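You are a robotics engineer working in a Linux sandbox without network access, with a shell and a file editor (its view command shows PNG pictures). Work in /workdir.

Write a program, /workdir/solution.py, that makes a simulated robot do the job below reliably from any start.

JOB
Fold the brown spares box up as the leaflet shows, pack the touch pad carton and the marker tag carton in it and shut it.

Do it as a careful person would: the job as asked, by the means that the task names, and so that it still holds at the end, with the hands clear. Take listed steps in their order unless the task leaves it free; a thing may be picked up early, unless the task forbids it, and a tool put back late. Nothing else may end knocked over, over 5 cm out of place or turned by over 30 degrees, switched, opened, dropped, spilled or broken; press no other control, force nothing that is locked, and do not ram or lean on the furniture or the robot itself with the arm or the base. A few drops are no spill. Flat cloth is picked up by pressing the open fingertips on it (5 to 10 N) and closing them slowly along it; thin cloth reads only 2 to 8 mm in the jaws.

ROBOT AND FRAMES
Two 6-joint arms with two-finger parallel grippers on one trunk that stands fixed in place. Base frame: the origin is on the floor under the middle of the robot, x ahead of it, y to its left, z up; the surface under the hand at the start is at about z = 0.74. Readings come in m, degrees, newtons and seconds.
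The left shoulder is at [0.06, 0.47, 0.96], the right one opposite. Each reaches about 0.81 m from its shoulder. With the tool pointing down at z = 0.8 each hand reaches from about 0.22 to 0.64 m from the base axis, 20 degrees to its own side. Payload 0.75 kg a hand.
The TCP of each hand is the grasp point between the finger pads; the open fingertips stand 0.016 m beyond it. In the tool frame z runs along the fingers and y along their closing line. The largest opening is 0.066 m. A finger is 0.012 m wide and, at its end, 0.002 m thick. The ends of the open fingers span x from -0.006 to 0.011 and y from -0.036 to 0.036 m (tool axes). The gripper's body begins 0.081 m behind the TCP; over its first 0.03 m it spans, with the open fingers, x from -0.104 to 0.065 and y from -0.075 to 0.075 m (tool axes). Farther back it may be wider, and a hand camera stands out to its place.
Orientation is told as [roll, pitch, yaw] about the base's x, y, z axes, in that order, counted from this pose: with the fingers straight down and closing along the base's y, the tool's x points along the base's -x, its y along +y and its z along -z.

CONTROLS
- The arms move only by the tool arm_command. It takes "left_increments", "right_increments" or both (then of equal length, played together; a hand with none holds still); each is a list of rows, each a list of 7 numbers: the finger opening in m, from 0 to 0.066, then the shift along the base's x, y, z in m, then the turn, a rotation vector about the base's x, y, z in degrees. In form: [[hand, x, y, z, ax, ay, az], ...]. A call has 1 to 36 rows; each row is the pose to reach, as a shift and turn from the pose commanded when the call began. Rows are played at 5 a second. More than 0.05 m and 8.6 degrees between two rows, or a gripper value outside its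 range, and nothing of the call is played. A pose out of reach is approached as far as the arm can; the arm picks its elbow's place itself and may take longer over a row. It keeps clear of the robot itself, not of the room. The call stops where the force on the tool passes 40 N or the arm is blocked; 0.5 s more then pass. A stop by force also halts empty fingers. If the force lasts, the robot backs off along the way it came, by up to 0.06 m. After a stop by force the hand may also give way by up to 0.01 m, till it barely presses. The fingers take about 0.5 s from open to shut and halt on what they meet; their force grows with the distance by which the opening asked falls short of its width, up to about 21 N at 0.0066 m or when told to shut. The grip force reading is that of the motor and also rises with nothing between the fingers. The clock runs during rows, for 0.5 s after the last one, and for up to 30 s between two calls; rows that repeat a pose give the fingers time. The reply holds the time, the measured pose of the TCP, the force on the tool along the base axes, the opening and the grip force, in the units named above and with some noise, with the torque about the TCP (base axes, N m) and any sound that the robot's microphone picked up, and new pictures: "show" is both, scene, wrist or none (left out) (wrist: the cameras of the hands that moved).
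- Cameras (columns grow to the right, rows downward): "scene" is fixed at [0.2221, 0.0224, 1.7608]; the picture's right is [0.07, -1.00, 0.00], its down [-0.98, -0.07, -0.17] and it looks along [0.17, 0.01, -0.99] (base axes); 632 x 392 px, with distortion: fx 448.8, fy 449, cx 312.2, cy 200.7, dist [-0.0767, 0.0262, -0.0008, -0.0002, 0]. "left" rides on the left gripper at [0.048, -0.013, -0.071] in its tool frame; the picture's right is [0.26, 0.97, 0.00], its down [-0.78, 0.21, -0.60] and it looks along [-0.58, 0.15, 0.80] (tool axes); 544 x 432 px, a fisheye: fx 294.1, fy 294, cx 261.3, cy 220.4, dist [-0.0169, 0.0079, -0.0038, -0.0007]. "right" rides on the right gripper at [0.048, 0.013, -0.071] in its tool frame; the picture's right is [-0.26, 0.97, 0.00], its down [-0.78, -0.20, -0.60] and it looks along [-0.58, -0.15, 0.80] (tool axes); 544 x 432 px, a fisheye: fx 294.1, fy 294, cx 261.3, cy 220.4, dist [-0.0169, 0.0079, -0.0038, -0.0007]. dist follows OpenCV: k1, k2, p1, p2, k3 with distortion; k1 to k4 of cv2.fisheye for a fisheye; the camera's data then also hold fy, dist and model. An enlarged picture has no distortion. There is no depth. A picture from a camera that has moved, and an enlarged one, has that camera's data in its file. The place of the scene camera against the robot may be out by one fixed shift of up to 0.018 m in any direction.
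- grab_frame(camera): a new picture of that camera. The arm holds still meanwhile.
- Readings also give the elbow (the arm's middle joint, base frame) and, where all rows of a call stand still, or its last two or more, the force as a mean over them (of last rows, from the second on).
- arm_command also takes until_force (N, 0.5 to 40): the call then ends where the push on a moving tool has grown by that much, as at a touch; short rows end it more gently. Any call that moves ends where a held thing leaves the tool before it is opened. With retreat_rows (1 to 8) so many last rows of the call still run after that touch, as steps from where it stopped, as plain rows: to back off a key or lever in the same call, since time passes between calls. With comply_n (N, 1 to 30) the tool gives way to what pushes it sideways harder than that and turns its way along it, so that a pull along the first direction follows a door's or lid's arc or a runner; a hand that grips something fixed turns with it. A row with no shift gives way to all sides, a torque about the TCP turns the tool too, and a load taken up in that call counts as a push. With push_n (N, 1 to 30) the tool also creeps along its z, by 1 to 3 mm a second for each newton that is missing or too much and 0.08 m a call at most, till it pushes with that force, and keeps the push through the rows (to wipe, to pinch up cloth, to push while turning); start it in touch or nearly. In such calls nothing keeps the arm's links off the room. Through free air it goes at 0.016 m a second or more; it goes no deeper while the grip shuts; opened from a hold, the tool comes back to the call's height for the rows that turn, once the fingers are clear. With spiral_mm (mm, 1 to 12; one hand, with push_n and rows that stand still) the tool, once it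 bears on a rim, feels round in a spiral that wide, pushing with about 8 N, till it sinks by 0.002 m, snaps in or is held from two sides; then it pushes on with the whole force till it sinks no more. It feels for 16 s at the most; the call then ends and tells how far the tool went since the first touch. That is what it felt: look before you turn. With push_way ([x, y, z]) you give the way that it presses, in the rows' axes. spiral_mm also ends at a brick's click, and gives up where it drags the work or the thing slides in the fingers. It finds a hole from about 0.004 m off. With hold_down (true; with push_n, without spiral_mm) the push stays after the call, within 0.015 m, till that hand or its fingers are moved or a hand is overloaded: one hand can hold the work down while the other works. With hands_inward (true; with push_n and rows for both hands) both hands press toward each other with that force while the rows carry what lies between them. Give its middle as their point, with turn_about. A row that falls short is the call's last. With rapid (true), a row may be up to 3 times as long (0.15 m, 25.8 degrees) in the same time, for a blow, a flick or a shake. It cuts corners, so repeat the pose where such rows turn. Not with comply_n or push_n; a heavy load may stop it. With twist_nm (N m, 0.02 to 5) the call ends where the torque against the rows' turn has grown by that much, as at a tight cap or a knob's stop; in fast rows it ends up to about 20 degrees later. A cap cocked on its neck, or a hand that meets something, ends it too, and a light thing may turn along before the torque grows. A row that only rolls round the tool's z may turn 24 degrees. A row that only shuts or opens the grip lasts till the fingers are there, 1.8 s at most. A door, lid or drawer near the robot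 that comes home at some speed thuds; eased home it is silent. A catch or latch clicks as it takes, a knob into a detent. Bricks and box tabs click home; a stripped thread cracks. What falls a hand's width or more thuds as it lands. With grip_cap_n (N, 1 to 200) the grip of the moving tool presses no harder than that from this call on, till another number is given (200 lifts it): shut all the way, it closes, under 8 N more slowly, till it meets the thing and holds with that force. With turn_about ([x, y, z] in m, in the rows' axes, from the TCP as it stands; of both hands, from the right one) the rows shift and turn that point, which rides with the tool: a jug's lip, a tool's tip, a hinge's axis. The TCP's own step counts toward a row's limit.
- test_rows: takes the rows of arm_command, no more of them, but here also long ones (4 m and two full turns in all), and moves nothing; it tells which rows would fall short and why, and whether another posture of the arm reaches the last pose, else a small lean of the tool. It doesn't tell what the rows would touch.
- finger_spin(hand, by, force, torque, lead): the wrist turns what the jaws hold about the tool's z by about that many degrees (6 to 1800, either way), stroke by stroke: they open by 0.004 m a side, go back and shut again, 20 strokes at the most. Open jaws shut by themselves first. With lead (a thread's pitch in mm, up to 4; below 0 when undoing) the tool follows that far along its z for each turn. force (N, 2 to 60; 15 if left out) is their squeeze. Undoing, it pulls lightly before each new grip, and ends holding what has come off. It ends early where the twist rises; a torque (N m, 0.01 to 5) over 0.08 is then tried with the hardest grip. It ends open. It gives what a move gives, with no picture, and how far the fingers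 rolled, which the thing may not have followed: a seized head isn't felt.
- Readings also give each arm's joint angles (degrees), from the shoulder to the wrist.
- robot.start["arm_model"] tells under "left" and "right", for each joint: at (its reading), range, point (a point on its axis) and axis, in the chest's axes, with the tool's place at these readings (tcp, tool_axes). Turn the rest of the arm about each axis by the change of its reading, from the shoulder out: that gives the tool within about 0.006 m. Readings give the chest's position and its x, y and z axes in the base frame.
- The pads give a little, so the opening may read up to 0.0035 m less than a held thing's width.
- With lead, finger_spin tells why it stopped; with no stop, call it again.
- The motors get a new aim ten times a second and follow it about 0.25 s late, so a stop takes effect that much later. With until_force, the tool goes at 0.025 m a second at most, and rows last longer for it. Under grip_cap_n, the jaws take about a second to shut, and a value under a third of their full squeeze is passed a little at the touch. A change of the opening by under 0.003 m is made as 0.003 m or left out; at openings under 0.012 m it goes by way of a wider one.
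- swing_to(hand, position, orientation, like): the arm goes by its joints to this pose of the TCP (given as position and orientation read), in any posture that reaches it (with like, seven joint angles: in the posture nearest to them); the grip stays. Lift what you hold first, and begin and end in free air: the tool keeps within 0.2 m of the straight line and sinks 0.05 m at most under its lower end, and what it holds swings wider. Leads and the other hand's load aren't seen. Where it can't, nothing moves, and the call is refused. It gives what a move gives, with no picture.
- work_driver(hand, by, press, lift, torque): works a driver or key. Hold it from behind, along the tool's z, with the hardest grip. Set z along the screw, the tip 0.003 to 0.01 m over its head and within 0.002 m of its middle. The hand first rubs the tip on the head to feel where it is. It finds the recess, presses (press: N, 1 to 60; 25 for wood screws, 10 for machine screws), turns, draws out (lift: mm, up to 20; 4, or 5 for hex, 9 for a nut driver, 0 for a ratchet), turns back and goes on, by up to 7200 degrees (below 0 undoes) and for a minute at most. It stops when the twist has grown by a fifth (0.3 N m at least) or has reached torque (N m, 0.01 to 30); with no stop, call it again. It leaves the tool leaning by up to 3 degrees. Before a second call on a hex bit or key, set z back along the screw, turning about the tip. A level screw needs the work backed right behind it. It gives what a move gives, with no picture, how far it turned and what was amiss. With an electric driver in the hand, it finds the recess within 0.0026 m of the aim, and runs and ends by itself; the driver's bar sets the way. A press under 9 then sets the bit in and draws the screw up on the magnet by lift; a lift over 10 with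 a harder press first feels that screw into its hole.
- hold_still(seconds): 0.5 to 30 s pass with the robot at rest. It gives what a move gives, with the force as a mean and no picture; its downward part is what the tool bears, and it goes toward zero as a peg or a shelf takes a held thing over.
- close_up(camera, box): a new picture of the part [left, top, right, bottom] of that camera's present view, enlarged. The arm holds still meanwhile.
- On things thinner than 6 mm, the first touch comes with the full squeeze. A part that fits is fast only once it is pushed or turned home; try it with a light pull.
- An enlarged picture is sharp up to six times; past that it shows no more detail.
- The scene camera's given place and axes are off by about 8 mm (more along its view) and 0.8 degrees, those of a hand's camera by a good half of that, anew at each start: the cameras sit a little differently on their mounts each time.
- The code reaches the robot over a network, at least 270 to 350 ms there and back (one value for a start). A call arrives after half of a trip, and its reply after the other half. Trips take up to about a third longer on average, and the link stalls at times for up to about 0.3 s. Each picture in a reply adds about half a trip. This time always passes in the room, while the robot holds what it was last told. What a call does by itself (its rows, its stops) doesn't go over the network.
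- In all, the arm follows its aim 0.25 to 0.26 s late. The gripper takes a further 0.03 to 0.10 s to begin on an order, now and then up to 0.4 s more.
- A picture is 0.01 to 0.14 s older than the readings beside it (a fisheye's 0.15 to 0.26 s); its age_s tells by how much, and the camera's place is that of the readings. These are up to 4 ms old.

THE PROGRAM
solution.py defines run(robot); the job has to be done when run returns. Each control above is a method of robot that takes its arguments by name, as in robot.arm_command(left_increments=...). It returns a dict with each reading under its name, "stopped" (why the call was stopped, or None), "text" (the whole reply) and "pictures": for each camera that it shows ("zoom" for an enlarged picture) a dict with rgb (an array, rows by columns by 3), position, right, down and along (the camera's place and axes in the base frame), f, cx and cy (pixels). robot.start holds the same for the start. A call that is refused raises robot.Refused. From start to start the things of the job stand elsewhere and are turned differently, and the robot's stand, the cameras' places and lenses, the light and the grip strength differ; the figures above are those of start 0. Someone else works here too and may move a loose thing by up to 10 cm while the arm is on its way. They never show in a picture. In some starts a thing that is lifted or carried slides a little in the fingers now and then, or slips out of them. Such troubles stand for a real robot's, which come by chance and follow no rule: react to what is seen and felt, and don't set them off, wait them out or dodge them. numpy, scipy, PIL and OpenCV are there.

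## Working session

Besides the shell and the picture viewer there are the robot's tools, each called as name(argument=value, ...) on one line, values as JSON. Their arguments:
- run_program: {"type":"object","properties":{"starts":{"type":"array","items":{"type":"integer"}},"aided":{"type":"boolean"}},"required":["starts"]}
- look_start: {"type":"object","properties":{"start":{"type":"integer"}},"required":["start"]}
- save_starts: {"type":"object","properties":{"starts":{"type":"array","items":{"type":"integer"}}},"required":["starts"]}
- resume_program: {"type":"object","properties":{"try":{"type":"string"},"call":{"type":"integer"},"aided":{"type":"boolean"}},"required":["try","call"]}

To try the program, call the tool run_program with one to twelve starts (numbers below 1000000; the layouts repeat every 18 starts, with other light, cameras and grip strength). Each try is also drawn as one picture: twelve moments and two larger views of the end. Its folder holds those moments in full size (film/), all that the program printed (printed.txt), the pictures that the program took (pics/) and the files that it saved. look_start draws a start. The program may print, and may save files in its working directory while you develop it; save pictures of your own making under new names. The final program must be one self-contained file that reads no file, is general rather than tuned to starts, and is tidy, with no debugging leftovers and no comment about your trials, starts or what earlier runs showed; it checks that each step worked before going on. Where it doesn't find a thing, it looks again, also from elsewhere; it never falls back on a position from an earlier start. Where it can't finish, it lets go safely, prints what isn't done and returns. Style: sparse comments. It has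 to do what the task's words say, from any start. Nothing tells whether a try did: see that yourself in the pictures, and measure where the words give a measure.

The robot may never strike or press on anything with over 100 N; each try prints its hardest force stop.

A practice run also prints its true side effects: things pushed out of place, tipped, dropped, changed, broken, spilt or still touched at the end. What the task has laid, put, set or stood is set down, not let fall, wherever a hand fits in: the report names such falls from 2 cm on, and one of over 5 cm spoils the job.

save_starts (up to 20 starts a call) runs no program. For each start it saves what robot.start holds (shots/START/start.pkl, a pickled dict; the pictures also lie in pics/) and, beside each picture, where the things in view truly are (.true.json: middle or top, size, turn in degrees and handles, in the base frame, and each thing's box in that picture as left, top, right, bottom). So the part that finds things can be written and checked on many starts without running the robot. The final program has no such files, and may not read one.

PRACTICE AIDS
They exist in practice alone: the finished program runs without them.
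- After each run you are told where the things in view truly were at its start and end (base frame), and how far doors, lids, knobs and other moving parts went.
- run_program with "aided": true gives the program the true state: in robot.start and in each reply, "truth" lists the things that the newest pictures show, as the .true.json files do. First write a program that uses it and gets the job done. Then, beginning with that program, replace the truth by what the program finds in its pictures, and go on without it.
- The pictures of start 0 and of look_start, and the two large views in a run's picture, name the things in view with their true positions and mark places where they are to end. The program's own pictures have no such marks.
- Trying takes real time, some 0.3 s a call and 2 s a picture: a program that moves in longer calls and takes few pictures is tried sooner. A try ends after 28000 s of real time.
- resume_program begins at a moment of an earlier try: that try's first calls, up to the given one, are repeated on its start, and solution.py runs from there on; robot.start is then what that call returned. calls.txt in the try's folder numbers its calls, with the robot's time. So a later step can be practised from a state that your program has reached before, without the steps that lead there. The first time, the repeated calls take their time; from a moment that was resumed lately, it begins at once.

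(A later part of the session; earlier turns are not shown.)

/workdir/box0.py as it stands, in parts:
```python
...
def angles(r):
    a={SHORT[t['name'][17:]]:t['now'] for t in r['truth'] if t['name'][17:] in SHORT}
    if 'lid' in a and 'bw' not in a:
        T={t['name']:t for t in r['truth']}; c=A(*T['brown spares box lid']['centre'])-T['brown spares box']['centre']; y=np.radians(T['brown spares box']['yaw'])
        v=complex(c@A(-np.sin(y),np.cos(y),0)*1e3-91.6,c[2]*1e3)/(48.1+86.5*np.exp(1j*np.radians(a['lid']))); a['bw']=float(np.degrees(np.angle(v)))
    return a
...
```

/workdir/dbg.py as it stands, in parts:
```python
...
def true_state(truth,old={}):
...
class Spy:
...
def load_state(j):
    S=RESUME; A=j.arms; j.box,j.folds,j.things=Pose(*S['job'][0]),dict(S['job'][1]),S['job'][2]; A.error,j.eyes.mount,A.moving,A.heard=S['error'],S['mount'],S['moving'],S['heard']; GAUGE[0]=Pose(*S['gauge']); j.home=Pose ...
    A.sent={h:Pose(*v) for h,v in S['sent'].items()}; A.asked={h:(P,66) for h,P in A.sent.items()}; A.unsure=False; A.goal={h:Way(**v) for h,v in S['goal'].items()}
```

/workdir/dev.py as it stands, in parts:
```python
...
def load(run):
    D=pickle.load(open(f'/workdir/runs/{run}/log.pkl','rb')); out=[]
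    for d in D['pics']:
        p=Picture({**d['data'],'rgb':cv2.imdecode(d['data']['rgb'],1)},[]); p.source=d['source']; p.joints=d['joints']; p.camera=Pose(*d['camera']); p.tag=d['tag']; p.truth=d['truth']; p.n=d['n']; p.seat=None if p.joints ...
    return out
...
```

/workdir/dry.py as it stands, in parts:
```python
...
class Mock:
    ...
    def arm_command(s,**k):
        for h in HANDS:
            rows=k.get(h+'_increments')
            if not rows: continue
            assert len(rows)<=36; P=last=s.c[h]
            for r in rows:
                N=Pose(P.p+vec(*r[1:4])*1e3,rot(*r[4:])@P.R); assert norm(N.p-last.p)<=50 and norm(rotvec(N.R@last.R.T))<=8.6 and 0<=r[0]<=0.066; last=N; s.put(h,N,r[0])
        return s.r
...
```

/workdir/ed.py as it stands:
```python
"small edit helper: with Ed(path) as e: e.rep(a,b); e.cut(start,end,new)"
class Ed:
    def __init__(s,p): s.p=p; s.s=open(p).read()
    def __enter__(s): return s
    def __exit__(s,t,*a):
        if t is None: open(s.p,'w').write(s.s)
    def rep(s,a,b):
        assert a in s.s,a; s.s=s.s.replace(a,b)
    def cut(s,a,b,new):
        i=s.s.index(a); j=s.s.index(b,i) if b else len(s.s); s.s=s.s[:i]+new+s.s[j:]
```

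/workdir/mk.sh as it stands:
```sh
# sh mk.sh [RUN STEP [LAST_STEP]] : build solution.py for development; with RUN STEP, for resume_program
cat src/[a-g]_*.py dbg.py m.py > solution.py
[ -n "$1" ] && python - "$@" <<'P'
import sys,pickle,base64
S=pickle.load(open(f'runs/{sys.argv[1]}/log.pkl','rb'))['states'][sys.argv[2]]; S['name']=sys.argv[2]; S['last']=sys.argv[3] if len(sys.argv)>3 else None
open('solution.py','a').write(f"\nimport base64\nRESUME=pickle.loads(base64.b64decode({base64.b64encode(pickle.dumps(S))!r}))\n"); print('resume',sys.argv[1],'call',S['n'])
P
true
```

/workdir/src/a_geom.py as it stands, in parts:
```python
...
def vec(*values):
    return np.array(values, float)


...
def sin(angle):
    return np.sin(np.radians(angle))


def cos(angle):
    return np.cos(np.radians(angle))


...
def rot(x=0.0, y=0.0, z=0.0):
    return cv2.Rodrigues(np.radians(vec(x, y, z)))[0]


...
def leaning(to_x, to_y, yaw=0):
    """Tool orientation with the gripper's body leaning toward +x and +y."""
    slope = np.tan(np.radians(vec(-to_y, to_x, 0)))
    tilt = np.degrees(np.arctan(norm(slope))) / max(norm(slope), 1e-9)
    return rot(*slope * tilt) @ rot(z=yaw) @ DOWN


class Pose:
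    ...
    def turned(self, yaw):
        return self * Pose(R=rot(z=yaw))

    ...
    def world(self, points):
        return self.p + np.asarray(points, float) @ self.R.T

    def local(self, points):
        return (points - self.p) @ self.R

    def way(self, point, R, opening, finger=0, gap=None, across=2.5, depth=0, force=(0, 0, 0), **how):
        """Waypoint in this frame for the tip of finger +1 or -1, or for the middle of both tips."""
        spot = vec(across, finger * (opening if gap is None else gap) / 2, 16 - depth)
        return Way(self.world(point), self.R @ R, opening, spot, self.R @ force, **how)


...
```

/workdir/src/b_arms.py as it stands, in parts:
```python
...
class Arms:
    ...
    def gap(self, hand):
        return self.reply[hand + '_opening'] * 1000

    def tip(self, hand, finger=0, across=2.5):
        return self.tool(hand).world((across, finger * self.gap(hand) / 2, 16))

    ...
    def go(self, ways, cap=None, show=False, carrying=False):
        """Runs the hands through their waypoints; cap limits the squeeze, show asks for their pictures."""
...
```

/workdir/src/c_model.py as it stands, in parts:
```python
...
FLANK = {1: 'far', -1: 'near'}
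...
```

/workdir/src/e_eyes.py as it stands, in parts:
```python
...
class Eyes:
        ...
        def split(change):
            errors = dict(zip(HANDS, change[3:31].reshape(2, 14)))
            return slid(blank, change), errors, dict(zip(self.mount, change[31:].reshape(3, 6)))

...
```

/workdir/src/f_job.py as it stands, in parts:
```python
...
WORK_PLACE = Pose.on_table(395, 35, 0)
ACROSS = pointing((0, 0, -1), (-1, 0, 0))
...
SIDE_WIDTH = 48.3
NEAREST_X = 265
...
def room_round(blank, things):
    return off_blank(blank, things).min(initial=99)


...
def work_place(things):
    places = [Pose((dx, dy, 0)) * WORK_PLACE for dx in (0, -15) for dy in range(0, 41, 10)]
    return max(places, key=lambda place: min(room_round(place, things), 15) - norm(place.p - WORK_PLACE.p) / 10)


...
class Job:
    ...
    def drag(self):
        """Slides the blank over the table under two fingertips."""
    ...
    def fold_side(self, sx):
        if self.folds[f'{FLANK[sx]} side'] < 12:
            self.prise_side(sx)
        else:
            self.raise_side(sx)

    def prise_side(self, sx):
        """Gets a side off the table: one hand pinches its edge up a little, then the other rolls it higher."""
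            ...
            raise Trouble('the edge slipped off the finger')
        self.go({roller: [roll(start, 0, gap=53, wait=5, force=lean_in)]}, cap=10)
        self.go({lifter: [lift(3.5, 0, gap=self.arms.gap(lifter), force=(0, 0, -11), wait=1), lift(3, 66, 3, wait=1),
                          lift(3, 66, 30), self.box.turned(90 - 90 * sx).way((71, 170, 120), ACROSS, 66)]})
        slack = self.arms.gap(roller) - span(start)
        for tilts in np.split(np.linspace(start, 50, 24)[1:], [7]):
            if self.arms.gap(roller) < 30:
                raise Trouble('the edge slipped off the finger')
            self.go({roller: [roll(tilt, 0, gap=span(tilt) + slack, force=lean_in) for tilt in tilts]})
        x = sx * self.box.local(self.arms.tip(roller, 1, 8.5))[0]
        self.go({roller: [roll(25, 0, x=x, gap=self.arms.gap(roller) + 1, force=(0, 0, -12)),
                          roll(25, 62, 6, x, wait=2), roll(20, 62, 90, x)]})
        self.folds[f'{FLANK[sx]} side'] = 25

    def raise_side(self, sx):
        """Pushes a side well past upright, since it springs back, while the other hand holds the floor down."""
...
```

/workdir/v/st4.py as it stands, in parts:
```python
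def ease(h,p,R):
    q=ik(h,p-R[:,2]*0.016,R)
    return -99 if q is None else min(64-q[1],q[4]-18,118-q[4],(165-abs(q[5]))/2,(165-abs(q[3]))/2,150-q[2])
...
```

resume_program(try="073_start115", call=48, aided=true)

```text
start 115: the program ran to its end; ended at 196 s after 4 calls; force stops 0; side effects: flat box is still touched; flat box inner is still touched; picture: runs/076_start115/film.png
truly, at the start (base frame, m): brown spares box middle [0.479, 0.037, 0.741], turned -5.0 degrees; touch pad carton middle [0.389, -0.313, 0.749], turned -165.0 degrees; brown spares box inside top [0.48, 0.039, 0.743], turned -5.0 degrees; marker tag carton middle [0.63, -0.271, 0.749], turned 64.0 degrees; brown spares box left side middle [0.369, 0.048, 0.741], turned to 0.0 degrees (shut 90.0, open 0.0); brown spares box left back ear middle [0.381, 0.163, 0.741], turned to 0.0 degrees (shut 90.0, open 0.0); brown spares box left front ear middle [0.358, -0.069, 0.741], turned to -0.0 degrees (shut 90.0, open 0.0); brown spares box back wall middle [0.491, 0.153, 0.741], turned to -0.0 degrees (shut 90.0, open 0.0); brown spares box front wall middle [0.468, -0.078, 0.741], turned to -0.0 degrees (shut 90.0, open 0.0); brown spares box left lid wing middle [0.401, 0.276, 0.741], turned to 0.0 degrees (shut 90.0, open 0.0); brown spares box wall top middle [0.466, -0.105, 0.741], turned to -0.0 degrees (shut 90.0, open 0.0); brown spares box inner wall middle [0.463, -0.132, 0.741], turned to 0.0 degrees (shut 90.0, open 0.0); brown spares box lid middle [0.501, 0.263, 0.741], turned to 0.0 degrees (shut 90.0, open 0.0); brown spares box right side middle [0.59, 0.027, 0.741], turned to 0.0 degrees (shut 90.0, open 0.0); tennis ball middle [0.569,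 -0.391, 0.777], turned -105.0 degrees; brown spares box right back ear middle [0.6, 0.142, 0.741], turned to 0.0 degrees (shut 90.0, open 0.0)
truly, at the end (base frame, m): brown spares box middle [0.377, 0.038, 0.883], turned 5.0 degrees; touch pad carton middle [0.389, -0.313, 0.749], turned -165.0 degrees; brown spares box inside top [0.376, 0.039, 0.884], turned 5.0 degrees; marker tag carton middle [0.63, -0.271, 0.749], turned 64.0 degrees; brown spares box left back ear middle [0.284, 0.146, 0.817], turned to 0.2 degrees (shut 90.0, open 0.0); brown spares box left side middle [0.287, 0.031, 0.824], turned to 28.5 degrees (shut 90.0, open 0.0); brown spares box inner wall middle [0.389, -0.132, 0.886], turned to -0.7 degrees (shut 90.0, open 0.0); brown spares box left front ear middle [0.291, -0.086, 0.83], turned to 0.0 degrees (shut 90.0, open 0.0); brown spares box wall top middle [0.386, -0.105, 0.887], turned to -1.5 degrees (shut 90.0, open 0.0); brown spares box front wall middle [0.383, -0.078, 0.888], turned to -6.2 degrees (shut 90.0, open 0.0); brown spares box back wall middle [0.374, 0.153, 0.876], turned to -1.7 degrees (shut 90.0, open 0.0); brown spares box right front ear middle [0.439, -0.073, 0.968], turned to -13.2 degrees (shut 90.0, open 0.0); brown spares box left lid wing middle [0.296, 0.26, 0.802], turned to 0.2 degrees (shut 90.0, open 0.0); brown spares box right side middle [0.43, 0.043, 0.958], turned to 86.6 degrees (shut 90.0, open 0.0); brown spares box right back ear middle [0.431, 0.158, 0.955], turned to -13.2 degrees (shut 90.0, open 0.0); brown spares box lid middle [0.373, 0.263, 0.867], turned to -0.8 degrees (shut 90.0, open 0.0)
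truly, parts that move: brown spares box left side turns from 90 (shut) to 0 (open) degrees: 0 at the start, 0 to 59.6 on the way, 28.5 at the end; brown spares box left back ear turns from 90 (shut) to 0 (open) degrees: 0 at the start, 0 to 0.2 on the way, 0.2 at the end; brown spares box left front ear turns from 90 (shut) to 0 (open) degrees: -0 at the start, -0 to -0 on the way, 0 at the end; brown spares box back wall turns from 90 (shut) to 0 (open) degrees: -0 at the start, -1.7 to 1.1 on the way, -1.7 at the end; brown spares box front wall turns from 90 (shut) to 0 (open) degrees: -0 at the start, -6.2 to 0.1 on the way, -6.2 at the end; brown spares box left lid wing turns from 90 (shut) to 0 (open) degrees: 0 at the start, 0 to 0.2 on the way, 0.2 at the end; brown spares box wall top turns from 90 (shut) to 0 (open) degrees: -0 at the start, -1.5 to -0 on the way, -1.5 at the end; brown spares box inner wall turns from 90 (shut) to 0 (open) degrees: 0 at the start, -0.7 to 0 on the way, -0.7 at the end
85.30409969392215 44.4
#49 t191 rel [385.7  36.1   3.2] L[-100.6   62.3   23.1] o44.4 F[ 6 -4 11] Ns=60 Fs=87 FF=-13 FB=-13
#50 t192 rel [382.   36.7   2.7] L[-101.2   60.7   29.9] o61.5 F[ 11 -12  -9] tilt15 Ns=28
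#51 t193 rel [388.9  38.9   2.6] L[-101.3   60.7   37.4] o61.5 F[-1  0 -8] tilt14 
#52 t196 rel [371.7  38.5   3.3] L[-91.8  60.   99.2] o61.5 F[  9 -11  -5] tilt40 fw=-6 bw=-2
```

```bash
cd /workdir && cat > solution.py <<'E'
def run(robot):
    rows=[[0.064,0,0,z,0,0,0] for z in (0.005,0.01,0.015,0.02,0.03,0.05,0.07,0.09,0.1)]
    r=robot.arm_command(left_increments=rows)
    print([(t['centre'],t.get('tilt')) for t in r['truth'] if t['name']=='brown spares box'])
E
```

```text
(no output)
```

resume_program(try="073_start115", call=47, aided=true)

```text
start 115: the program ran to its end; ended at 188 s after 1 calls; force stops 0; side effects: none; picture: runs/077_start115/film.png
truly, at the start (base frame, m): brown spares box middle [0.479, 0.037, 0.741], turned -5.0 degrees; touch pad carton middle [0.389, -0.313, 0.749], turned -165.0 degrees; brown spares box inside top [0.48, 0.039, 0.743], turned -5.0 degrees; marker tag carton middle [0.63, -0.271, 0.749], turned 64.0 degrees; brown spares box left side middle [0.369, 0.048, 0.741], turned to 0.0 degrees (shut 90.0, open 0.0); brown spares box left back ear middle [0.381, 0.163, 0.741], turned to 0.0 degrees (shut 90.0, open 0.0); brown spares box left front ear middle [0.358, -0.069, 0.741], turned to -0.0 degrees (shut 90.0, open 0.0); brown spares box back wall middle [0.491, 0.153, 0.741], turned to -0.0 degrees (shut 90.0, open 0.0); brown spares box front wall middle [0.468, -0.078, 0.741], turned to -0.0 degrees (shut 90.0, open 0.0); brown spares box left lid wing middle [0.401, 0.276, 0.741], turned to 0.0 degrees (shut 90.0, open 0.0); brown spares box wall top middle [0.466, -0.105, 0.741], turned to -0.0 degrees (shut 90.0, open 0.0); brown spares box inner wall middle [0.463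, -0.132, 0.741], turned to 0.0 degrees (shut 90.0, open 0.0); brown spares box lid middle [0.501, 0.263, 0.741], turned to 0.0 degrees (shut 90.0, open 0.0); brown spares box right side middle [0.59, 0.027, 0.741], turned to 0.0 degrees (shut 90.0, open 0.0); tennis ball middle [0.569, -0.391, 0.777], turned -105.0 degrees; brown spares box right back ear middle [0.6, 0.142, 0.741], turned to 0.0 degrees (shut 90.0, open 0.0)
truly, at the end (base frame, m): brown spares box middle [0.39, 0.043, 0.741], turned 2.0 degrees; touch pad carton middle [0.389, -0.313, 0.749], turned -165.0 degrees; brown spares box inside top [0.39, 0.044, 0.743], turned 2.0 degrees; marker tag carton middle [0.63, -0.271, 0.749], turned 64.0 degrees; brown spares box left back ear middle [0.276, 0.154, 0.744], turned to 0.2 degrees (shut 90.0, open 0.0); brown spares box left side middle [0.28, 0.039, 0.744], turned to 6.7 degrees (shut 90.0, open 0.0); brown spares box left front ear middle [0.284, -0.079, 0.744], turned to -0.0 degrees (shut 90.0, open 0.0); brown spares box back wall middle [0.386, 0.158, 0.742], turned to 0.0 degrees (shut 90.0, open 0.0); brown spares box inner wall middle [0.396, -0.128, 0.742], turned to -0.0 degrees (shut 90.0, open 0.0); brown spares box wall top middle [0.395, -0.101, 0.742], turned to -0.0 degrees (shut 90.0, open 0.0); brown spares box front wall middle [0.394, -0.073, 0.742], turned to 0.3 degrees (shut 90.0, open 0.0); brown spares box left lid wing middle [0.282, 0.268, 0.742], turned to 0.2 degrees (shut 90.0, open 0.0); brown spares box lid middle [0.382, 0.269, 0.742], turned to -0.0 degrees (shut 90.0, open 0.0); brown spares box right front ear middle [0.489, -0.071, 0.765], turned to -13.2 degrees (shut 90.0, open 0.0); brown spares box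 right back ear middle [0.48, 0.16, 0.765], turned to -13.2 degrees (shut 90.0, open 0.0); brown spares box right side middle [0.478, 0.045, 0.766], turned to 86.6 degrees (shut 90.0, open 0.0)
truly, parts that move: brown spares box left side turns from 90 (shut) to 0 (open) degrees: 0 at the start, 0 to 25 on the way, 6.7 at the end; brown spares box left back ear turns from 90 (shut) to 0 (open) degrees: 0 at the start, 0 to 0.2 on the way, 0.2 at the end; brown spares box left front ear turns from 90 (shut) to 0 (open) degrees: -0 at the start, -0 to -0 on the way, -0 at the end; brown spares box back wall turns from 90 (shut) to 0 (open) degrees: -0 at the start, -0 to 0.3 on the way, 0 at the end; brown spares box front wall turns from 90 (shut) to 0 (open) degrees: -0 at the start, -0 to 0.3 on the way, 0.3 at the end; brown spares box left lid wing turns from 90 (shut) to 0 (open) degrees: 0 at the start, 0 to 0.2 on the way, 0.2 at the end; brown spares box wall top turns from 90 (shut) to 0 (open) degrees: -0 at the start, -0 to -0 on the way, -0 at the end; brown spares box inner wall turns from 90 (shut) to 0 (open) degrees: 0 at the start, 0 to 0 on the way, -0 at the end
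[([0.39, 0.043, 0.741], 0)]
```

```bash
cd /workdir && cat > /tmp/rep.py <<'E'

def run(robot):
    R=Spy(robot); j=Job(R); load_state(j); TAG[0]='rel'; self=j; sx=-1; roller='left'; rng=np.random.default_rng(SEED)
    def roll(tilt, opening, z=2, x=81, y=-68, **how):
        R = rot(y=-tilt) @ rot(x=np.interp(tilt, (3, 22), (25, 8))) @ ACROSS
        return self.box.turned(90 - 90 * sx).way((x, y, z), R, opening, 1, across=8.5, **how)
    def edge(angle, tilt): return vec(5.5 + SIDE_WIDTH * cos(angle), SIDE_WIDTH * sin(angle) - 3) @ rot(z=tilt)[:2, :2]
    def span(tilt): return edge(brentq(lambda angle: edge(angle, tilt)[1] - edge(8, -1.5)[1], -12, tilt + 46), tilt)[0]
    def B(): return [t for t in R.truth if t['name']=='brown spares box'][0]
    def release(y):
        x = sx * self.box.local(self.arms.tip(roller, 1, 8.5))[0]
        self.go({roller: [roll(25, 0, x=x, y=y, gap=self.arms.gap(roller) + 1, force=(0, 0, -12)), roll(25, 62, 6, x, y, wait=2), roll(20, 62, 30, x, y)]})
        return B()['centre'][2]>0.745
    def free(y):
        def hold(z, press=0, **how): return self.box.turned(90 - 90 * sx).way((50, 70, z), leaning(0, -35), 0, force=(0, 0, -press), **how)
        self.go({roller:[roll(20,62,2,85,y)]}); 
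        self.go({'right':[hold(80,free=True),hold(15),hold(4,step=5),hold(2,14)]})
        for z in (10,20,35):
            self.go({roller:[roll(20,62,z,85,y)]}); print('   pull',z,B()['centre'],B()['tilt'],R.truth and self.arms.reply['left_contact_force'])
        self.go({'right':[hold(20),hold(120)]}); print('   after',B()['centre'])
        return B()['centre'][2]>0.745
    if release(-68): 
        print('stuck')
        if free(-68): return
    out=[]
    for k,P in enumerate(PRESS):
        self.box=GAUGE[0]*true_state(R.truth)[0]; a=R.angles['near side']; t0=a-11; x0=rng.uniform(79,82); y=-68+rng.uniform(-3,3); f=(-3.5,0,-P)
        self.go({roller:[roll(t0,62,30,x0,y),roll(t0,62,4,x0,y,step=5),roll(t0,62,2,x0,y,force=(0,0,-21))]})
        self.go({roller:[roll(t0,0,2,x0,y,gap=52,force=(-3.5,0,-21),wait=5)]},cap=10)
        slack=self.arms.gap(roller)-span(t0)
        self.go({roller:[roll(t,0,2,x0,y,gap=span(t)+slack,force=(-3.5,0,-np.interp(t,(14,35),(21,P)))) for t in np.linspace(t0,50,16)[1:]]})
        g=self.arms.gap(roller); ang=R.angles['near side']; A=(GAUGE[0]*true_state(R.truth)[0]).local(self.arms.tip(roller,1,8.5))
        s=release(y); print(P,'gap %.1f ang %.0f A%s rest %.0f'%(g,ang,A,R.angles['near side']),'STUCK' if s else '')
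        if s and free(y): return
        if self.box.p[0]>425: return
E
sh mk.sh 074_start115 rel && cat /tmp/rep.py >> solution.py && echo "SEED=0; PRESS=[21,26,12,21,26,12,21,26,12,26,26,26]" >> solution.py
```

```text
resume 074_start115 call 48
```

resume_program(try="073_start115", call=48, aided=true)

```text
start 115: the program crashed; ended at 193 s after 2 calls; force stops 0; side effects: flat box is still touched; flat box left side is still touched; flat box does not stay where it was left; picture: runs/078_start115/film.png
truly, at the start (base frame, m): brown spares box middle [0.479, 0.037, 0.741], turned -5.0 degrees; touch pad carton middle [0.389, -0.313, 0.749], turned -165.0 degrees; brown spares box inside top [0.48, 0.039, 0.743], turned -5.0 degrees; marker tag carton middle [0.63, -0.271, 0.749], turned 64.0 degrees; brown spares box left side middle [0.369, 0.048, 0.741], turned to 0.0 degrees (shut 90.0, open 0.0); brown spares box left back ear middle [0.381, 0.163, 0.741], turned to 0.0 degrees (shut 90.0, open 0.0); brown spares box left front ear middle [0.358, -0.069, 0.741], turned to -0.0 degrees (shut 90.0, open 0.0); brown spares box back wall middle [0.491, 0.153, 0.741], turned to -0.0 degrees (shut 90.0, open 0.0); brown spares box front wall middle [0.468, -0.078, 0.741], turned to -0.0 degrees (shut 90.0, open 0.0); brown spares box left lid wing middle [0.401, 0.276, 0.741], turned to 0.0 degrees (shut 90.0, open 0.0); brown spares box wall top middle [0.466, -0.105, 0.741], turned to -0.0 degrees (shut 90.0, open 0.0); brown spares box inner wall middle [0.463, -0.132, 0.741], turned to 0.0 degrees (shut 90.0, open 0.0); brown spares box lid middle [0.501, 0.263, 0.741], turned to 0.0 degrees (shut 90.0, open 0.0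); brown spares box right side middle [0.59, 0.027, 0.741], turned to 0.0 degrees (shut 90.0, open 0.0); tennis ball middle [0.569, -0.391, 0.777], turned -105.0 degrees; brown spares box right back ear middle [0.6, 0.142, 0.741], turned to 0.0 degrees (shut 90.0, open 0.0)
truly, at the end (base frame, m): brown spares box middle [0.364, 0.039, 0.808], turned 7.0 degrees; touch pad carton middle [0.389, -0.313, 0.749], turned -165.0 degrees; brown spares box inside top [0.363, 0.04, 0.809], turned 7.0 degrees; marker tag carton middle [0.63, -0.271, 0.749], turned 64.0 degrees; brown spares box left back ear middle [0.277, 0.145, 0.73], turned to 0.2 degrees (shut 90.0, open 0.0); brown spares box left side middle [0.28, 0.03, 0.74], turned to 27.0 degrees (shut 90.0, open 0.0); brown spares box inner wall middle [0.369, -0.131, 0.823], turned to -0.0 degrees (shut 90.0, open 0.0); brown spares box wall top middle [0.368, -0.104, 0.821], turned to -0.0 degrees (shut 90.0, open 0.0); brown spares box front wall middle [0.368, -0.077, 0.818], turned to 0.2 degrees (shut 90.0, open 0.0); brown spares box back wall middle [0.36, 0.154, 0.797], turned to 1.2 degrees (shut 90.0, open 0.0); brown spares box right front ear middle [0.418, -0.068, 0.901], turned to -13.2 degrees (shut 90.0, open 0.0); brown spares box left front ear middle [0.284, -0.087, 0.751], turned to 0.0 degrees (shut 90.0, open 0.0); brown spares box left lid wing middle [0.282, 0.259, 0.72], turned to 0.2 degrees (shut 90.0, open 0.0); brown spares box right side middle [0.41, 0.047, 0.886], turned to 86.4 degrees (shut 90.0, open 0.0); brown spares box right back ear middle [0.411, 0.162, 0.88], turned to -13.2 degrees (shut 90.0, open 0.0); brown spares box lid middle [0.354, 0.264, 0.79], turned to 1.2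 degrees (shut 90.0, open 0.0)
truly, parts that move: brown spares box left side turns from 90 (shut) to 0 (open) degrees: 0 at the start, 0 to 59.1 on the way, 27 at the end; brown spares box left back ear turns from 90 (shut) to 0 (open) degrees: 0 at the start, 0 to 0.2 on the way, 0.2 at the end; brown spares box left front ear turns from 90 (shut) to 0 (open) degrees: -0 at the start, -0 to -0 on the way, 0 at the end; brown spares box back wall turns from 90 (shut) to 0 (open) degrees: -0 at the start, -0.8 to 1.2 on the way, 1.2 at the end; brown spares box front wall turns from 90 (shut) to 0 (open) degrees: -0 at the start, -0 to 0.2 on the way, 0.2 at the end; brown spares box left lid wing turns from 90 (shut) to 0 (open) degrees: 0 at the start, 0 to 0.2 on the way, 0.2 at the end; brown spares box wall top turns from 90 (shut) to 0 (open) degrees: -0 at the start, -0 to -0 on the way, -0 at the end; brown spares box inner wall turns from 90 (shut) to 0 (open) degrees: 0 at the start, 0 to 0 on the way, -0 at the end
stuck
Traceback (most recent call last):
  File "solution.py", line 1723, in run
    if free(-68): return
       ~~~~^^^^^
  File "solution.py", line 1716, in free
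    self.go({'right':[hold(80,free=True),hold(15),hold(4,step=5),hold(2,14)]})
    ~~~~~~~^^^^^^^^^^^^^^^^^^^^^^^^^^^^^^^^^^^^^^^^^^^^^^^^^^^^^^^^^^^^^^^^^^^
  File "solution.py", line 351, in go
    todo = self.aims(self.path(ways))
                     ~~~~~~~~~^^^^^^
  File "solution.py", line 288, in path
    count = max(1, int(np.ceil(max(leg_rows(hand, starts[hand], end) for hand, end in ends.items()))))
                               ~~~^^^^^^^^^^^^^^^^^^^^^^^^^^^^^^^^^^^^^^^^^^^^^^^^^^^^^^^^^^^^^^^^^
  File "solution.py", line 288, in <genexpr>
    count = max(1, int(np.ceil(max(leg_rows(hand, starts[hand], end) for hand, end in ends.items()))))
                                   ~~~~~~~~^^^^^^^^^^^^^^^^^^^^^^^^^
  File "solution.py", line 223, in leg_rows
    raise Trouble(f'a pose is out of the {hand} arm\'s reach')
<run_path>.Trouble: a pose is out of the right arm's reach
```

```bash
cd /workdir && sed -i 's/^        if s and free(y): return/        if s: return/; s/if free(-68): return/return/' /tmp/rep.py && sh mk.sh 074_start115 rel && cat /tmp/rep.py >> solution.py && echo "SEED=0; PRESS=[8,8,12,12,12,15,15,21,21,21,26,26,26,26,26,26]" >> solution.py && sed -i 's/if self.box.p\[0\]>425: return/if self.box.p[0]>450: return/' solution.py
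```

```text
resume 074_start115 call 48
```

resume_program(try="074_start115", call=48, aided=true)

```text
start 115: the program ran to its end; ended at 326 s after 49 calls; force stops 0; side effects: none; picture: runs/079_start115/film.png
truly, at the start (base frame, m): brown spares box middle [0.479, 0.037, 0.741], turned -5.0 degrees; touch pad carton middle [0.389, -0.313, 0.749], turned -165.0 degrees; brown spares box inside top [0.48, 0.039, 0.743], turned -5.0 degrees; marker tag carton middle [0.63, -0.271, 0.749], turned 64.0 degrees; brown spares box left side middle [0.369, 0.048, 0.741], turned to 0.0 degrees (shut 90.0, open 0.0); brown spares box left back ear middle [0.381, 0.163, 0.741], turned to 0.0 degrees (shut 90.0, open 0.0); brown spares box left front ear middle [0.358, -0.069, 0.741], turned to -0.0 degrees (shut 90.0, open 0.0); brown spares box back wall middle [0.491, 0.153, 0.741], turned to -0.0 degrees (shut 90.0, open 0.0); brown spares box front wall middle [0.468, -0.078, 0.741], turned to -0.0 degrees (shut 90.0, open 0.0); brown spares box left lid wing middle [0.401, 0.276, 0.741], turned to 0.0 degrees (shut 90.0, open 0.0); brown spares box wall top middle [0.466, -0.105, 0.741], turned to -0.0 degrees (shut 90.0, open 0.0); brown spares box inner wall middle [0.463, -0.132, 0.741], turned to 0.0 degrees (shut 90.0, open 0.0); brown spares box lid middle [0.501, 0.263, 0.741], turned to 0.0 degrees (shut 90.0, open 0.0); brown spares box right side middle [0.59, 0.027, 0.741], turned to 0.0 degrees (shut 90.0, open 0.0); tennis ball middle [0.569, -0.391, 0.777], turned -105.0 degrees; brown spares box right back ear middle [0.6, 0.142, 0.741], turned to 0.0 degrees (shut 90.0, open 0.0)
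truly, at the end (base frame, m): brown spares box middle [0.461, 0.026, 0.741], turned 13.0 degrees; touch pad carton middle [0.389, -0.313, 0.749], turned -165.0 degrees; brown spares box inside top [0.461, 0.027, 0.743], turned 13.0 degrees; marker tag carton middle [0.63, -0.271, 0.749], turned 64.0 degrees; brown spares box left back ear middle [0.331, 0.114, 0.755], turned to 0.2 degrees (shut 90.0, open 0.0); brown spares box left side middle [0.357, 0.001, 0.755], turned to 32.7 degrees (shut 90.0, open 0.0); brown spares box back wall middle [0.434, 0.138, 0.741], turned to 0.0 degrees (shut 90.0, open 0.0); brown spares box left front ear middle [0.384, -0.113, 0.754], turned to -0.1 degrees (shut 90.0, open 0.0); brown spares box left lid wing middle [0.31, 0.226, 0.742], turned to 0.2 degrees (shut 90.0, open 0.0); brown spares box lid middle [0.409, 0.246, 0.742], turned to -0.0 degrees (shut 90.0, open 0.0); brown spares box right side middle [0.547, 0.046, 0.766], turned to 85.8 degrees (shut 90.0, open 0.0); brown spares box right back ear middle [0.527, 0.159, 0.765], turned to -13.1 degrees (shut 90.0, open 0.0); brown spares box front wall middle [0.487, -0.087, 0.742], turned to 0.6 degrees (shut 90.0, open 0.0); brown spares box wall top middle [0.494, -0.114, 0.742], turned to -0.1 degrees (shut 90.0, open 0.0); brown spares box inner wall middle [0.5, -0.14, 0.742], turned to -0.1 degrees (shut 90.0, open 0.0); brown spares box right lid wing middle [0.507, 0.272, 0.742], turned to 0.2 degrees (shut 90.0, open 0.0)
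truly, parts that move: brown spares box left side turns from 90 (shut) to 0 (open) degrees: 0 at the start, 0 to 64.2 on the way, 32.7 at the end; brown spares box left back ear turns from 90 (shut) to 0 (open) degrees: 0 at the start, 0 to 0.2 on the way, 0.2 at the end; brown spares box left front ear turns from 90 (shut) to 0 (open) degrees: -0 at the start, -0.1 to -0 on the way, -0.1 at the end; brown spares box back wall turns from 90 (shut) to 0 (open) degrees: -0 at the start, -0 to 0.3 on the way, 0 at the end; brown spares box front wall turns from 90 (shut) to 0 (open) degrees: -0 at the start, -0 to 0.6 on the way, 0.6 at the end; brown spares box left lid wing turns from 90 (shut) to 0 (open) degrees: 0 at the start, 0 to 0.2 on the way, 0.2 at the end; brown spares box wall top turns from 90 (shut) to 0 (open) degrees: -0 at the start, -0.1 to -0 on the way, -0.1 at the end; brown spares box inner wall turns from 90 (shut) to 0 (open) degrees: 0 at the start, -0.1 to 0 on the way, -0.1 at the end
8 gap 44.1 ang 58 A[-87.7  68.4   6.1] rest 29 
8 gap 44.1 ang 56 A[-87.8  70.6   6.4] rest 29 
12 gap 44.1 ang 58 A[-87.4  65.2   6.1] rest 29 
12 gap 44.4 ang 58 A[-87.   66.5   5.8] rest 29 
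12 gap 44.4 ang 57 A[-87.6  65.    5.8] rest 30 
15 gap 44.4 ang 58 A[-87.1  72.4   5.7] rest 30 
15 gap 44.4 ang 59 A[-86.9  70.1   5.9] rest 30 
21 gap 44.7 ang 58 A[-86.9  70.2   5.5] rest 30 
21 gap 44.7 ang 58 A[-87.   68.9   5.4] rest 31 
21 gap 45.5 ang 58 A[-86.8  68.1   4.8] rest 32 
26 gap 49.9 ang 64 A[-78.4  70.    4.5] rest 33 
26 gap 47.3 ang 61 A[-83.1  68.7   4.6] rest 33
```

```bash
cd /workdir && cat runs/073_start105/printed.txt | head -20; grep -n -A12 "state 4" runs/073_start105/trace.txt | head -40; grep -h "== fold_side+1" runs/07[03]*/trace.txt runs/065*/trace.txt | awk 'NR%2==0' | cut -c1-60
```

```text
  #43 TEXT left hand out of reach, approached as far as the arm can: row 9 (row 9: the arm would meet the robot's body; short by 0.013 m and 2.0 degrees)
Looking again, since an arm fell short of its aim.
  (in fold_side-1, state 4, #41-44)
  #113 STOP stopped in row 6 (right hand): the held thing left the tool; the commanded pose is now the
  #116 ['heard: click, click']
The box is folded, packed and shut.
tries
1241111100111121
== fold_side+1 #30 [385.7  44.2   2.5] Fs=20 FF=2 FB=3 ERR Fs-7
== close_lid #193 [397.3  39.8   1.2] bw=88 lid=97 Nw=93 Fw=75 fl=102 ERR fl+15 Fw-15
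33:-- state 4
34-#42 t173 fold_side-1 [383.7  43.6   3.6] L[-109.5   62.6   62.7] o58.0 F[ 2 -1  6] R[-106.6  -66.8   58.8] o65.9 F[1 2 4] 
35-#43 t177 fold_side-1 [383.6  43.6   3.6] L[-110.7   62.8    4.5] o57.6 F[-3  4  9] R[-105.5  -68.     1.3] o65.9 F[-1  2 24] 
36-#44 t180 fold_side-1 [379.9  35.2   3.2] L[-110.2   95.4  106.3] o65.5 F[ 0  0 -6] R[-113.5  -76.4   88. ] o65.9 F[-1  0 -7] 
37-#45 t185 fold_side-1. [380.   35.3   3.1] L[-51.  345.4 303.2] o65.5 F[ 2 -1 -3] R[ -88.9 -246.7  222.1] o65.9 F[8 5 1] 
38-#46 t187 fold_side-1. [380.   35.3   3.1] 
39-#47 t188 fold_side-1. [380.   35.3   3.1] 
40-== fold_side-1 #48 [379.6  35.4   3.2] 
41--- state 5
42-#49 t194 move_home [379.9  35.3   3.1] L[  4.8 294.6  88.6] o0.0 F[ 1 -1  4] R[ -7.5 -24.8  88.8] o0.0 F[-7 -9  3] 
43-#50 t200 move_home [410.2  37.4   0.5] L[  7.1 293.   91.7] o0.0 F[ 0  0 -7] R[ -9.  -27.1  92.4] o0.0 F[ 1  0 -7] 
44-#51 t203 move_home. [410.1  37.3   0.5] L[-83.5 328.8 309.1] o65.9 F[ 1 -1 -5] R[ -88.7 -246.4  248. ] o65.9 F[9 6 0] 
45-== move_home #52 [409.5  37.3   0.5] Ns=3
== fold_side+1 #47 [383.   38.3   0.6] Fs=87 FF=-11 FB=-11
== fold_side+1 #44 [398.6  39.6  -0.5] Fs=88 FF=-17 FB=-17
== fold_side+1 #41 [416.5  31.7   1.9] Fs=-3
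== fold_side+1 #59 [423.   34.3   3.1] Fs=-3
== fold_side+1 #33 [393.4  29.3  -0.7] Fs=22 FB=2
== fold_side+1 #33 [391.5  40.3   1. ] Fs=17 FB=3 ERR Fs-10
== fold_side+1 #33 [390.9  32.6   0.2] Fs=18 FB=3 ERR Fs-8
== fold_side+1 #37 [389.3  40.2  -0.2] Fs=28
== fold_side+1 #30 [385.7  44.2   2.5] Fs=20 FF=2 FB=3 ERR F
== fold_side+1 #34 [394.8  28.8  -1.6] Fs=20 FF=2 FB=2 ERR F
== fold_side+1 #33 [393.2  39.6   0.7] Fs=19 FB=2 ERR Fs-7
== fold_side+1 #33 [395.9  28.5  -1. ] Fs=23 FB=-2
== fold_side+1 #33 [396.9  29.7  -1.1] Fs=20 FF=2 FB=3 ERR F
== fold_side+1 #29 [386.   37.    1.5] Fs=21 FB=2 ERR Fs-5
== fold_side+1 #33 [386.5  33.9   0.4] Fs=18 FB=2 ERR Fs-9
== fold_side+1 #29 [400.8  44.   -0.3] Fs=20 FF=2 FB=3 ERR F
== fold_side+1 #33 [395.9  30.4   0.3] Fs=20 FF=2 FB=3 ERR F
== fold_side+1 #33 [389.5  40.1   0.8] Fs=22 FF=3 FB=3 ERR F
== fold_side+1 #34 [396.2  28.9  -0.9] Fs=22 FF=2 FB=2 ERR F
== fold_side+1 #33 [392.7  41.2   1.2] Fs=21 FB=3 ERR Fs-6
== fold_side+1 #33 [395.8  30.4  -0.7] Fs=20 FB=3 ERR Fs-7
== fold_side+1 #29 [386.8  38.5   2.5] Fs=22 FB=2 ERR Fs-4
== fold_side+1 #33 [394.4  32.9  -0.3] Fs=21 FB=2 ERR Fs-6
== fold_side+1 #34 [399.3  37.5   0.6] Fs=23 FF=4 FB=2 ERR F
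== fold_side+1 #33 [396.1  33.2  -0.9] Fs=19 FB=3 ERR Fs-6
== fold_side+1 #34 [382.9  40.3  -0.2] Fs=23
== fold_side+1 #34 [399.9  33.4   0.3] Fs=22 ERR Fs-6
```

```bash
cd /workdir && grep -l "robot's body" runs/0[5-7]*/printed.txt; python - <<'E'
import glob,re,pickle,numpy as np
rows=[]
for d in sorted(glob.glob('runs/06[1-9]*')+glob.glob('runs/07[0-3]*')):
    try: S=pickle.load(open(d+'/log.pkl','rb'))['states']
    except Exception as e: continue
    for k,s in S.items():
        if s.get('step')=='folding the near side' and s['job'][1]['near side']<12:
            p,R=s['job'][0]; yaw=np.degrees(np.arctan2(R[1,0],R[0,0])); m=p+R@(-110,68,0)
            rows.append((round(m[0],1),round(m[1],1),round(yaw,1),s['job'][3][0][:2].round().tolist(),d[5:],k))
for r in sorted(rows)[:14]: print(r)
print(len(rows))
E
```

```text
runs/058_start17/printed.txt
runs/073_start105/printed.txt
(np.float64(266.0), np.float64(97.2), np.float64(3.2), [395.0, 35.0], '073_start105', '5')
(np.float64(268.6), np.float64(104.6), np.float64(3.6), [395.0, 35.0], '073_start105', '4')
(np.float64(270.1), np.float64(107.0), np.float64(0.5), [380.0, 35.0], '065_start50', '5')
(np.float64(270.2), np.float64(98.8), np.float64(2.8), [395.0, 35.0], '073_start115', '4')
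(np.float64(270.3), np.float64(99.2), np.float64(3.3), [395.0, 35.0], '065_start43', '4')
(np.float64(272.3), np.float64(99.5), np.float64(1.2), [395.0, 35.0], '073_start116', '5')
(np.float64(272.4), np.float64(105.2), np.float64(0.6), [395.0, 35.0], '070_start101', '6')
(np.float64(274.8), np.float64(103.0), np.float64(1.5), [395.0, 35.0], '065_start36', '5')
(np.float64(276.2), np.float64(104.6), np.float64(0.2), [395.0, 35.0], '073_start101', '6')
(np.float64(276.3), np.float64(96.8), np.float64(1.0), [395.0, 35.0], '070_start109', '5')
(np.float64(276.8), np.float64(100.3), np.float64(0.9), [395.0, 35.0], '061_start26', '5')
(np.float64(277.0), np.float64(103.6), np.float64(1.7), [395.0, 35.0], '070_start108', '5')
(np.float64(277.4), np.float64(102.9), np.float64(2.1), [395.0, 35.0], '065_start39', '5')
(np.float64(278.2), np.float64(103.2), np.float64(0.8), [395.0, 35.0], '061_start29', '6')
38
```

```bash
cd /workdir && cat src/[a-g]_*.py > /tmp/sol.py && python - <<'E'
import glob,re,pickle,numpy as np
ns={}; exec(open('/tmp/sol.py').read(),ns); globals().update({k:v for k,v in ns.items() if k[:2]!='__'})
seen={}
for d in sorted(glob.glob('runs/06[1-9]*')+glob.glob('runs/07[0-3]*')):
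    try: S=pickle.load(open(d+'/log.pkl','rb'))['states']
    except Exception as e: continue
    if '1' not in S or S['1']['n']>20: continue
    s=S['1']; th=s['job'][2]; st=int(d.split('start')[1]); h=s['job'][3][0][:2]
    if abs(h-(395,35)).max()>1 or room_round(WORK_PLACE,th)<22:
        print(st%18,st,h,[[round(room_round(Pose((dx,dy,0))*WORK_PLACE,th)) for dy in (0,20,40)] for dx in (3,0,-8,-15)])
E
```

```text
14 50 [380.  35.] [[7, 7, -1], [10, 10, 2], [18, 15, 8], [25, 19, 13]]
```

```bash
cd /workdir && cat > /tmp/e.py <<'E'
from ed import Ed
with Ed('src/f_job.py') as e:
    e.rep("for dx in (0, -15) for dy","for dx in (0, -8) for dy")
    e.rep("""        if self.folds[f'{FLANK[sx]} side'] < 12:
            self.prise_side(sx)
        else:
            self.raise_side(sx)
""","""        if self.folds[f'{FLANK[sx]} side'] >= 12:
            self.raise_side(sx)
        elif self.box.world((116 * sx, 68, 0))[0] < NEAREST_X:
            self.drag()
        else:
            self.prise_side(sx)
""")
    e.rep("""        def edge(angle, tilt):""","""        def ease(tilt):
            \"\"\"The press eases as the finger slides into the crease, which it could pierce.\"\"\"
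            return -3.5, 0, np.interp(tilt, (14, 30), (-21, -12))

        def edge(angle, tilt):""")
    e.rep("gap=span(tilt) + slack, force=lean_in) for tilt in tilts]","gap=span(tilt) + slack, force=ease(tilt)) for tilt in tilts]")
    e.rep("gap=self.arms.gap(roller) + 1, force=(0, 0, -12)),","gap=self.arms.gap(roller) + 1, force=(0, 0, -9)),")
E
python /tmp/e.py && sh mk.sh && python dry.py 0 14 5
```

```text
0 The box is folded, packed and shut. tries 1221111100111121 
14 The box is folded, packed and shut. tries 1221111100111131 
5 The box is folded, packed and shut. tries 1221111100111121 14 fetch marker tag carton [589. -59. 740.] [ 540. -180.  848.]
5   roll_front:1211 r:rail-touch :7
5   roll_front:1212 r:rail-touch :7
```

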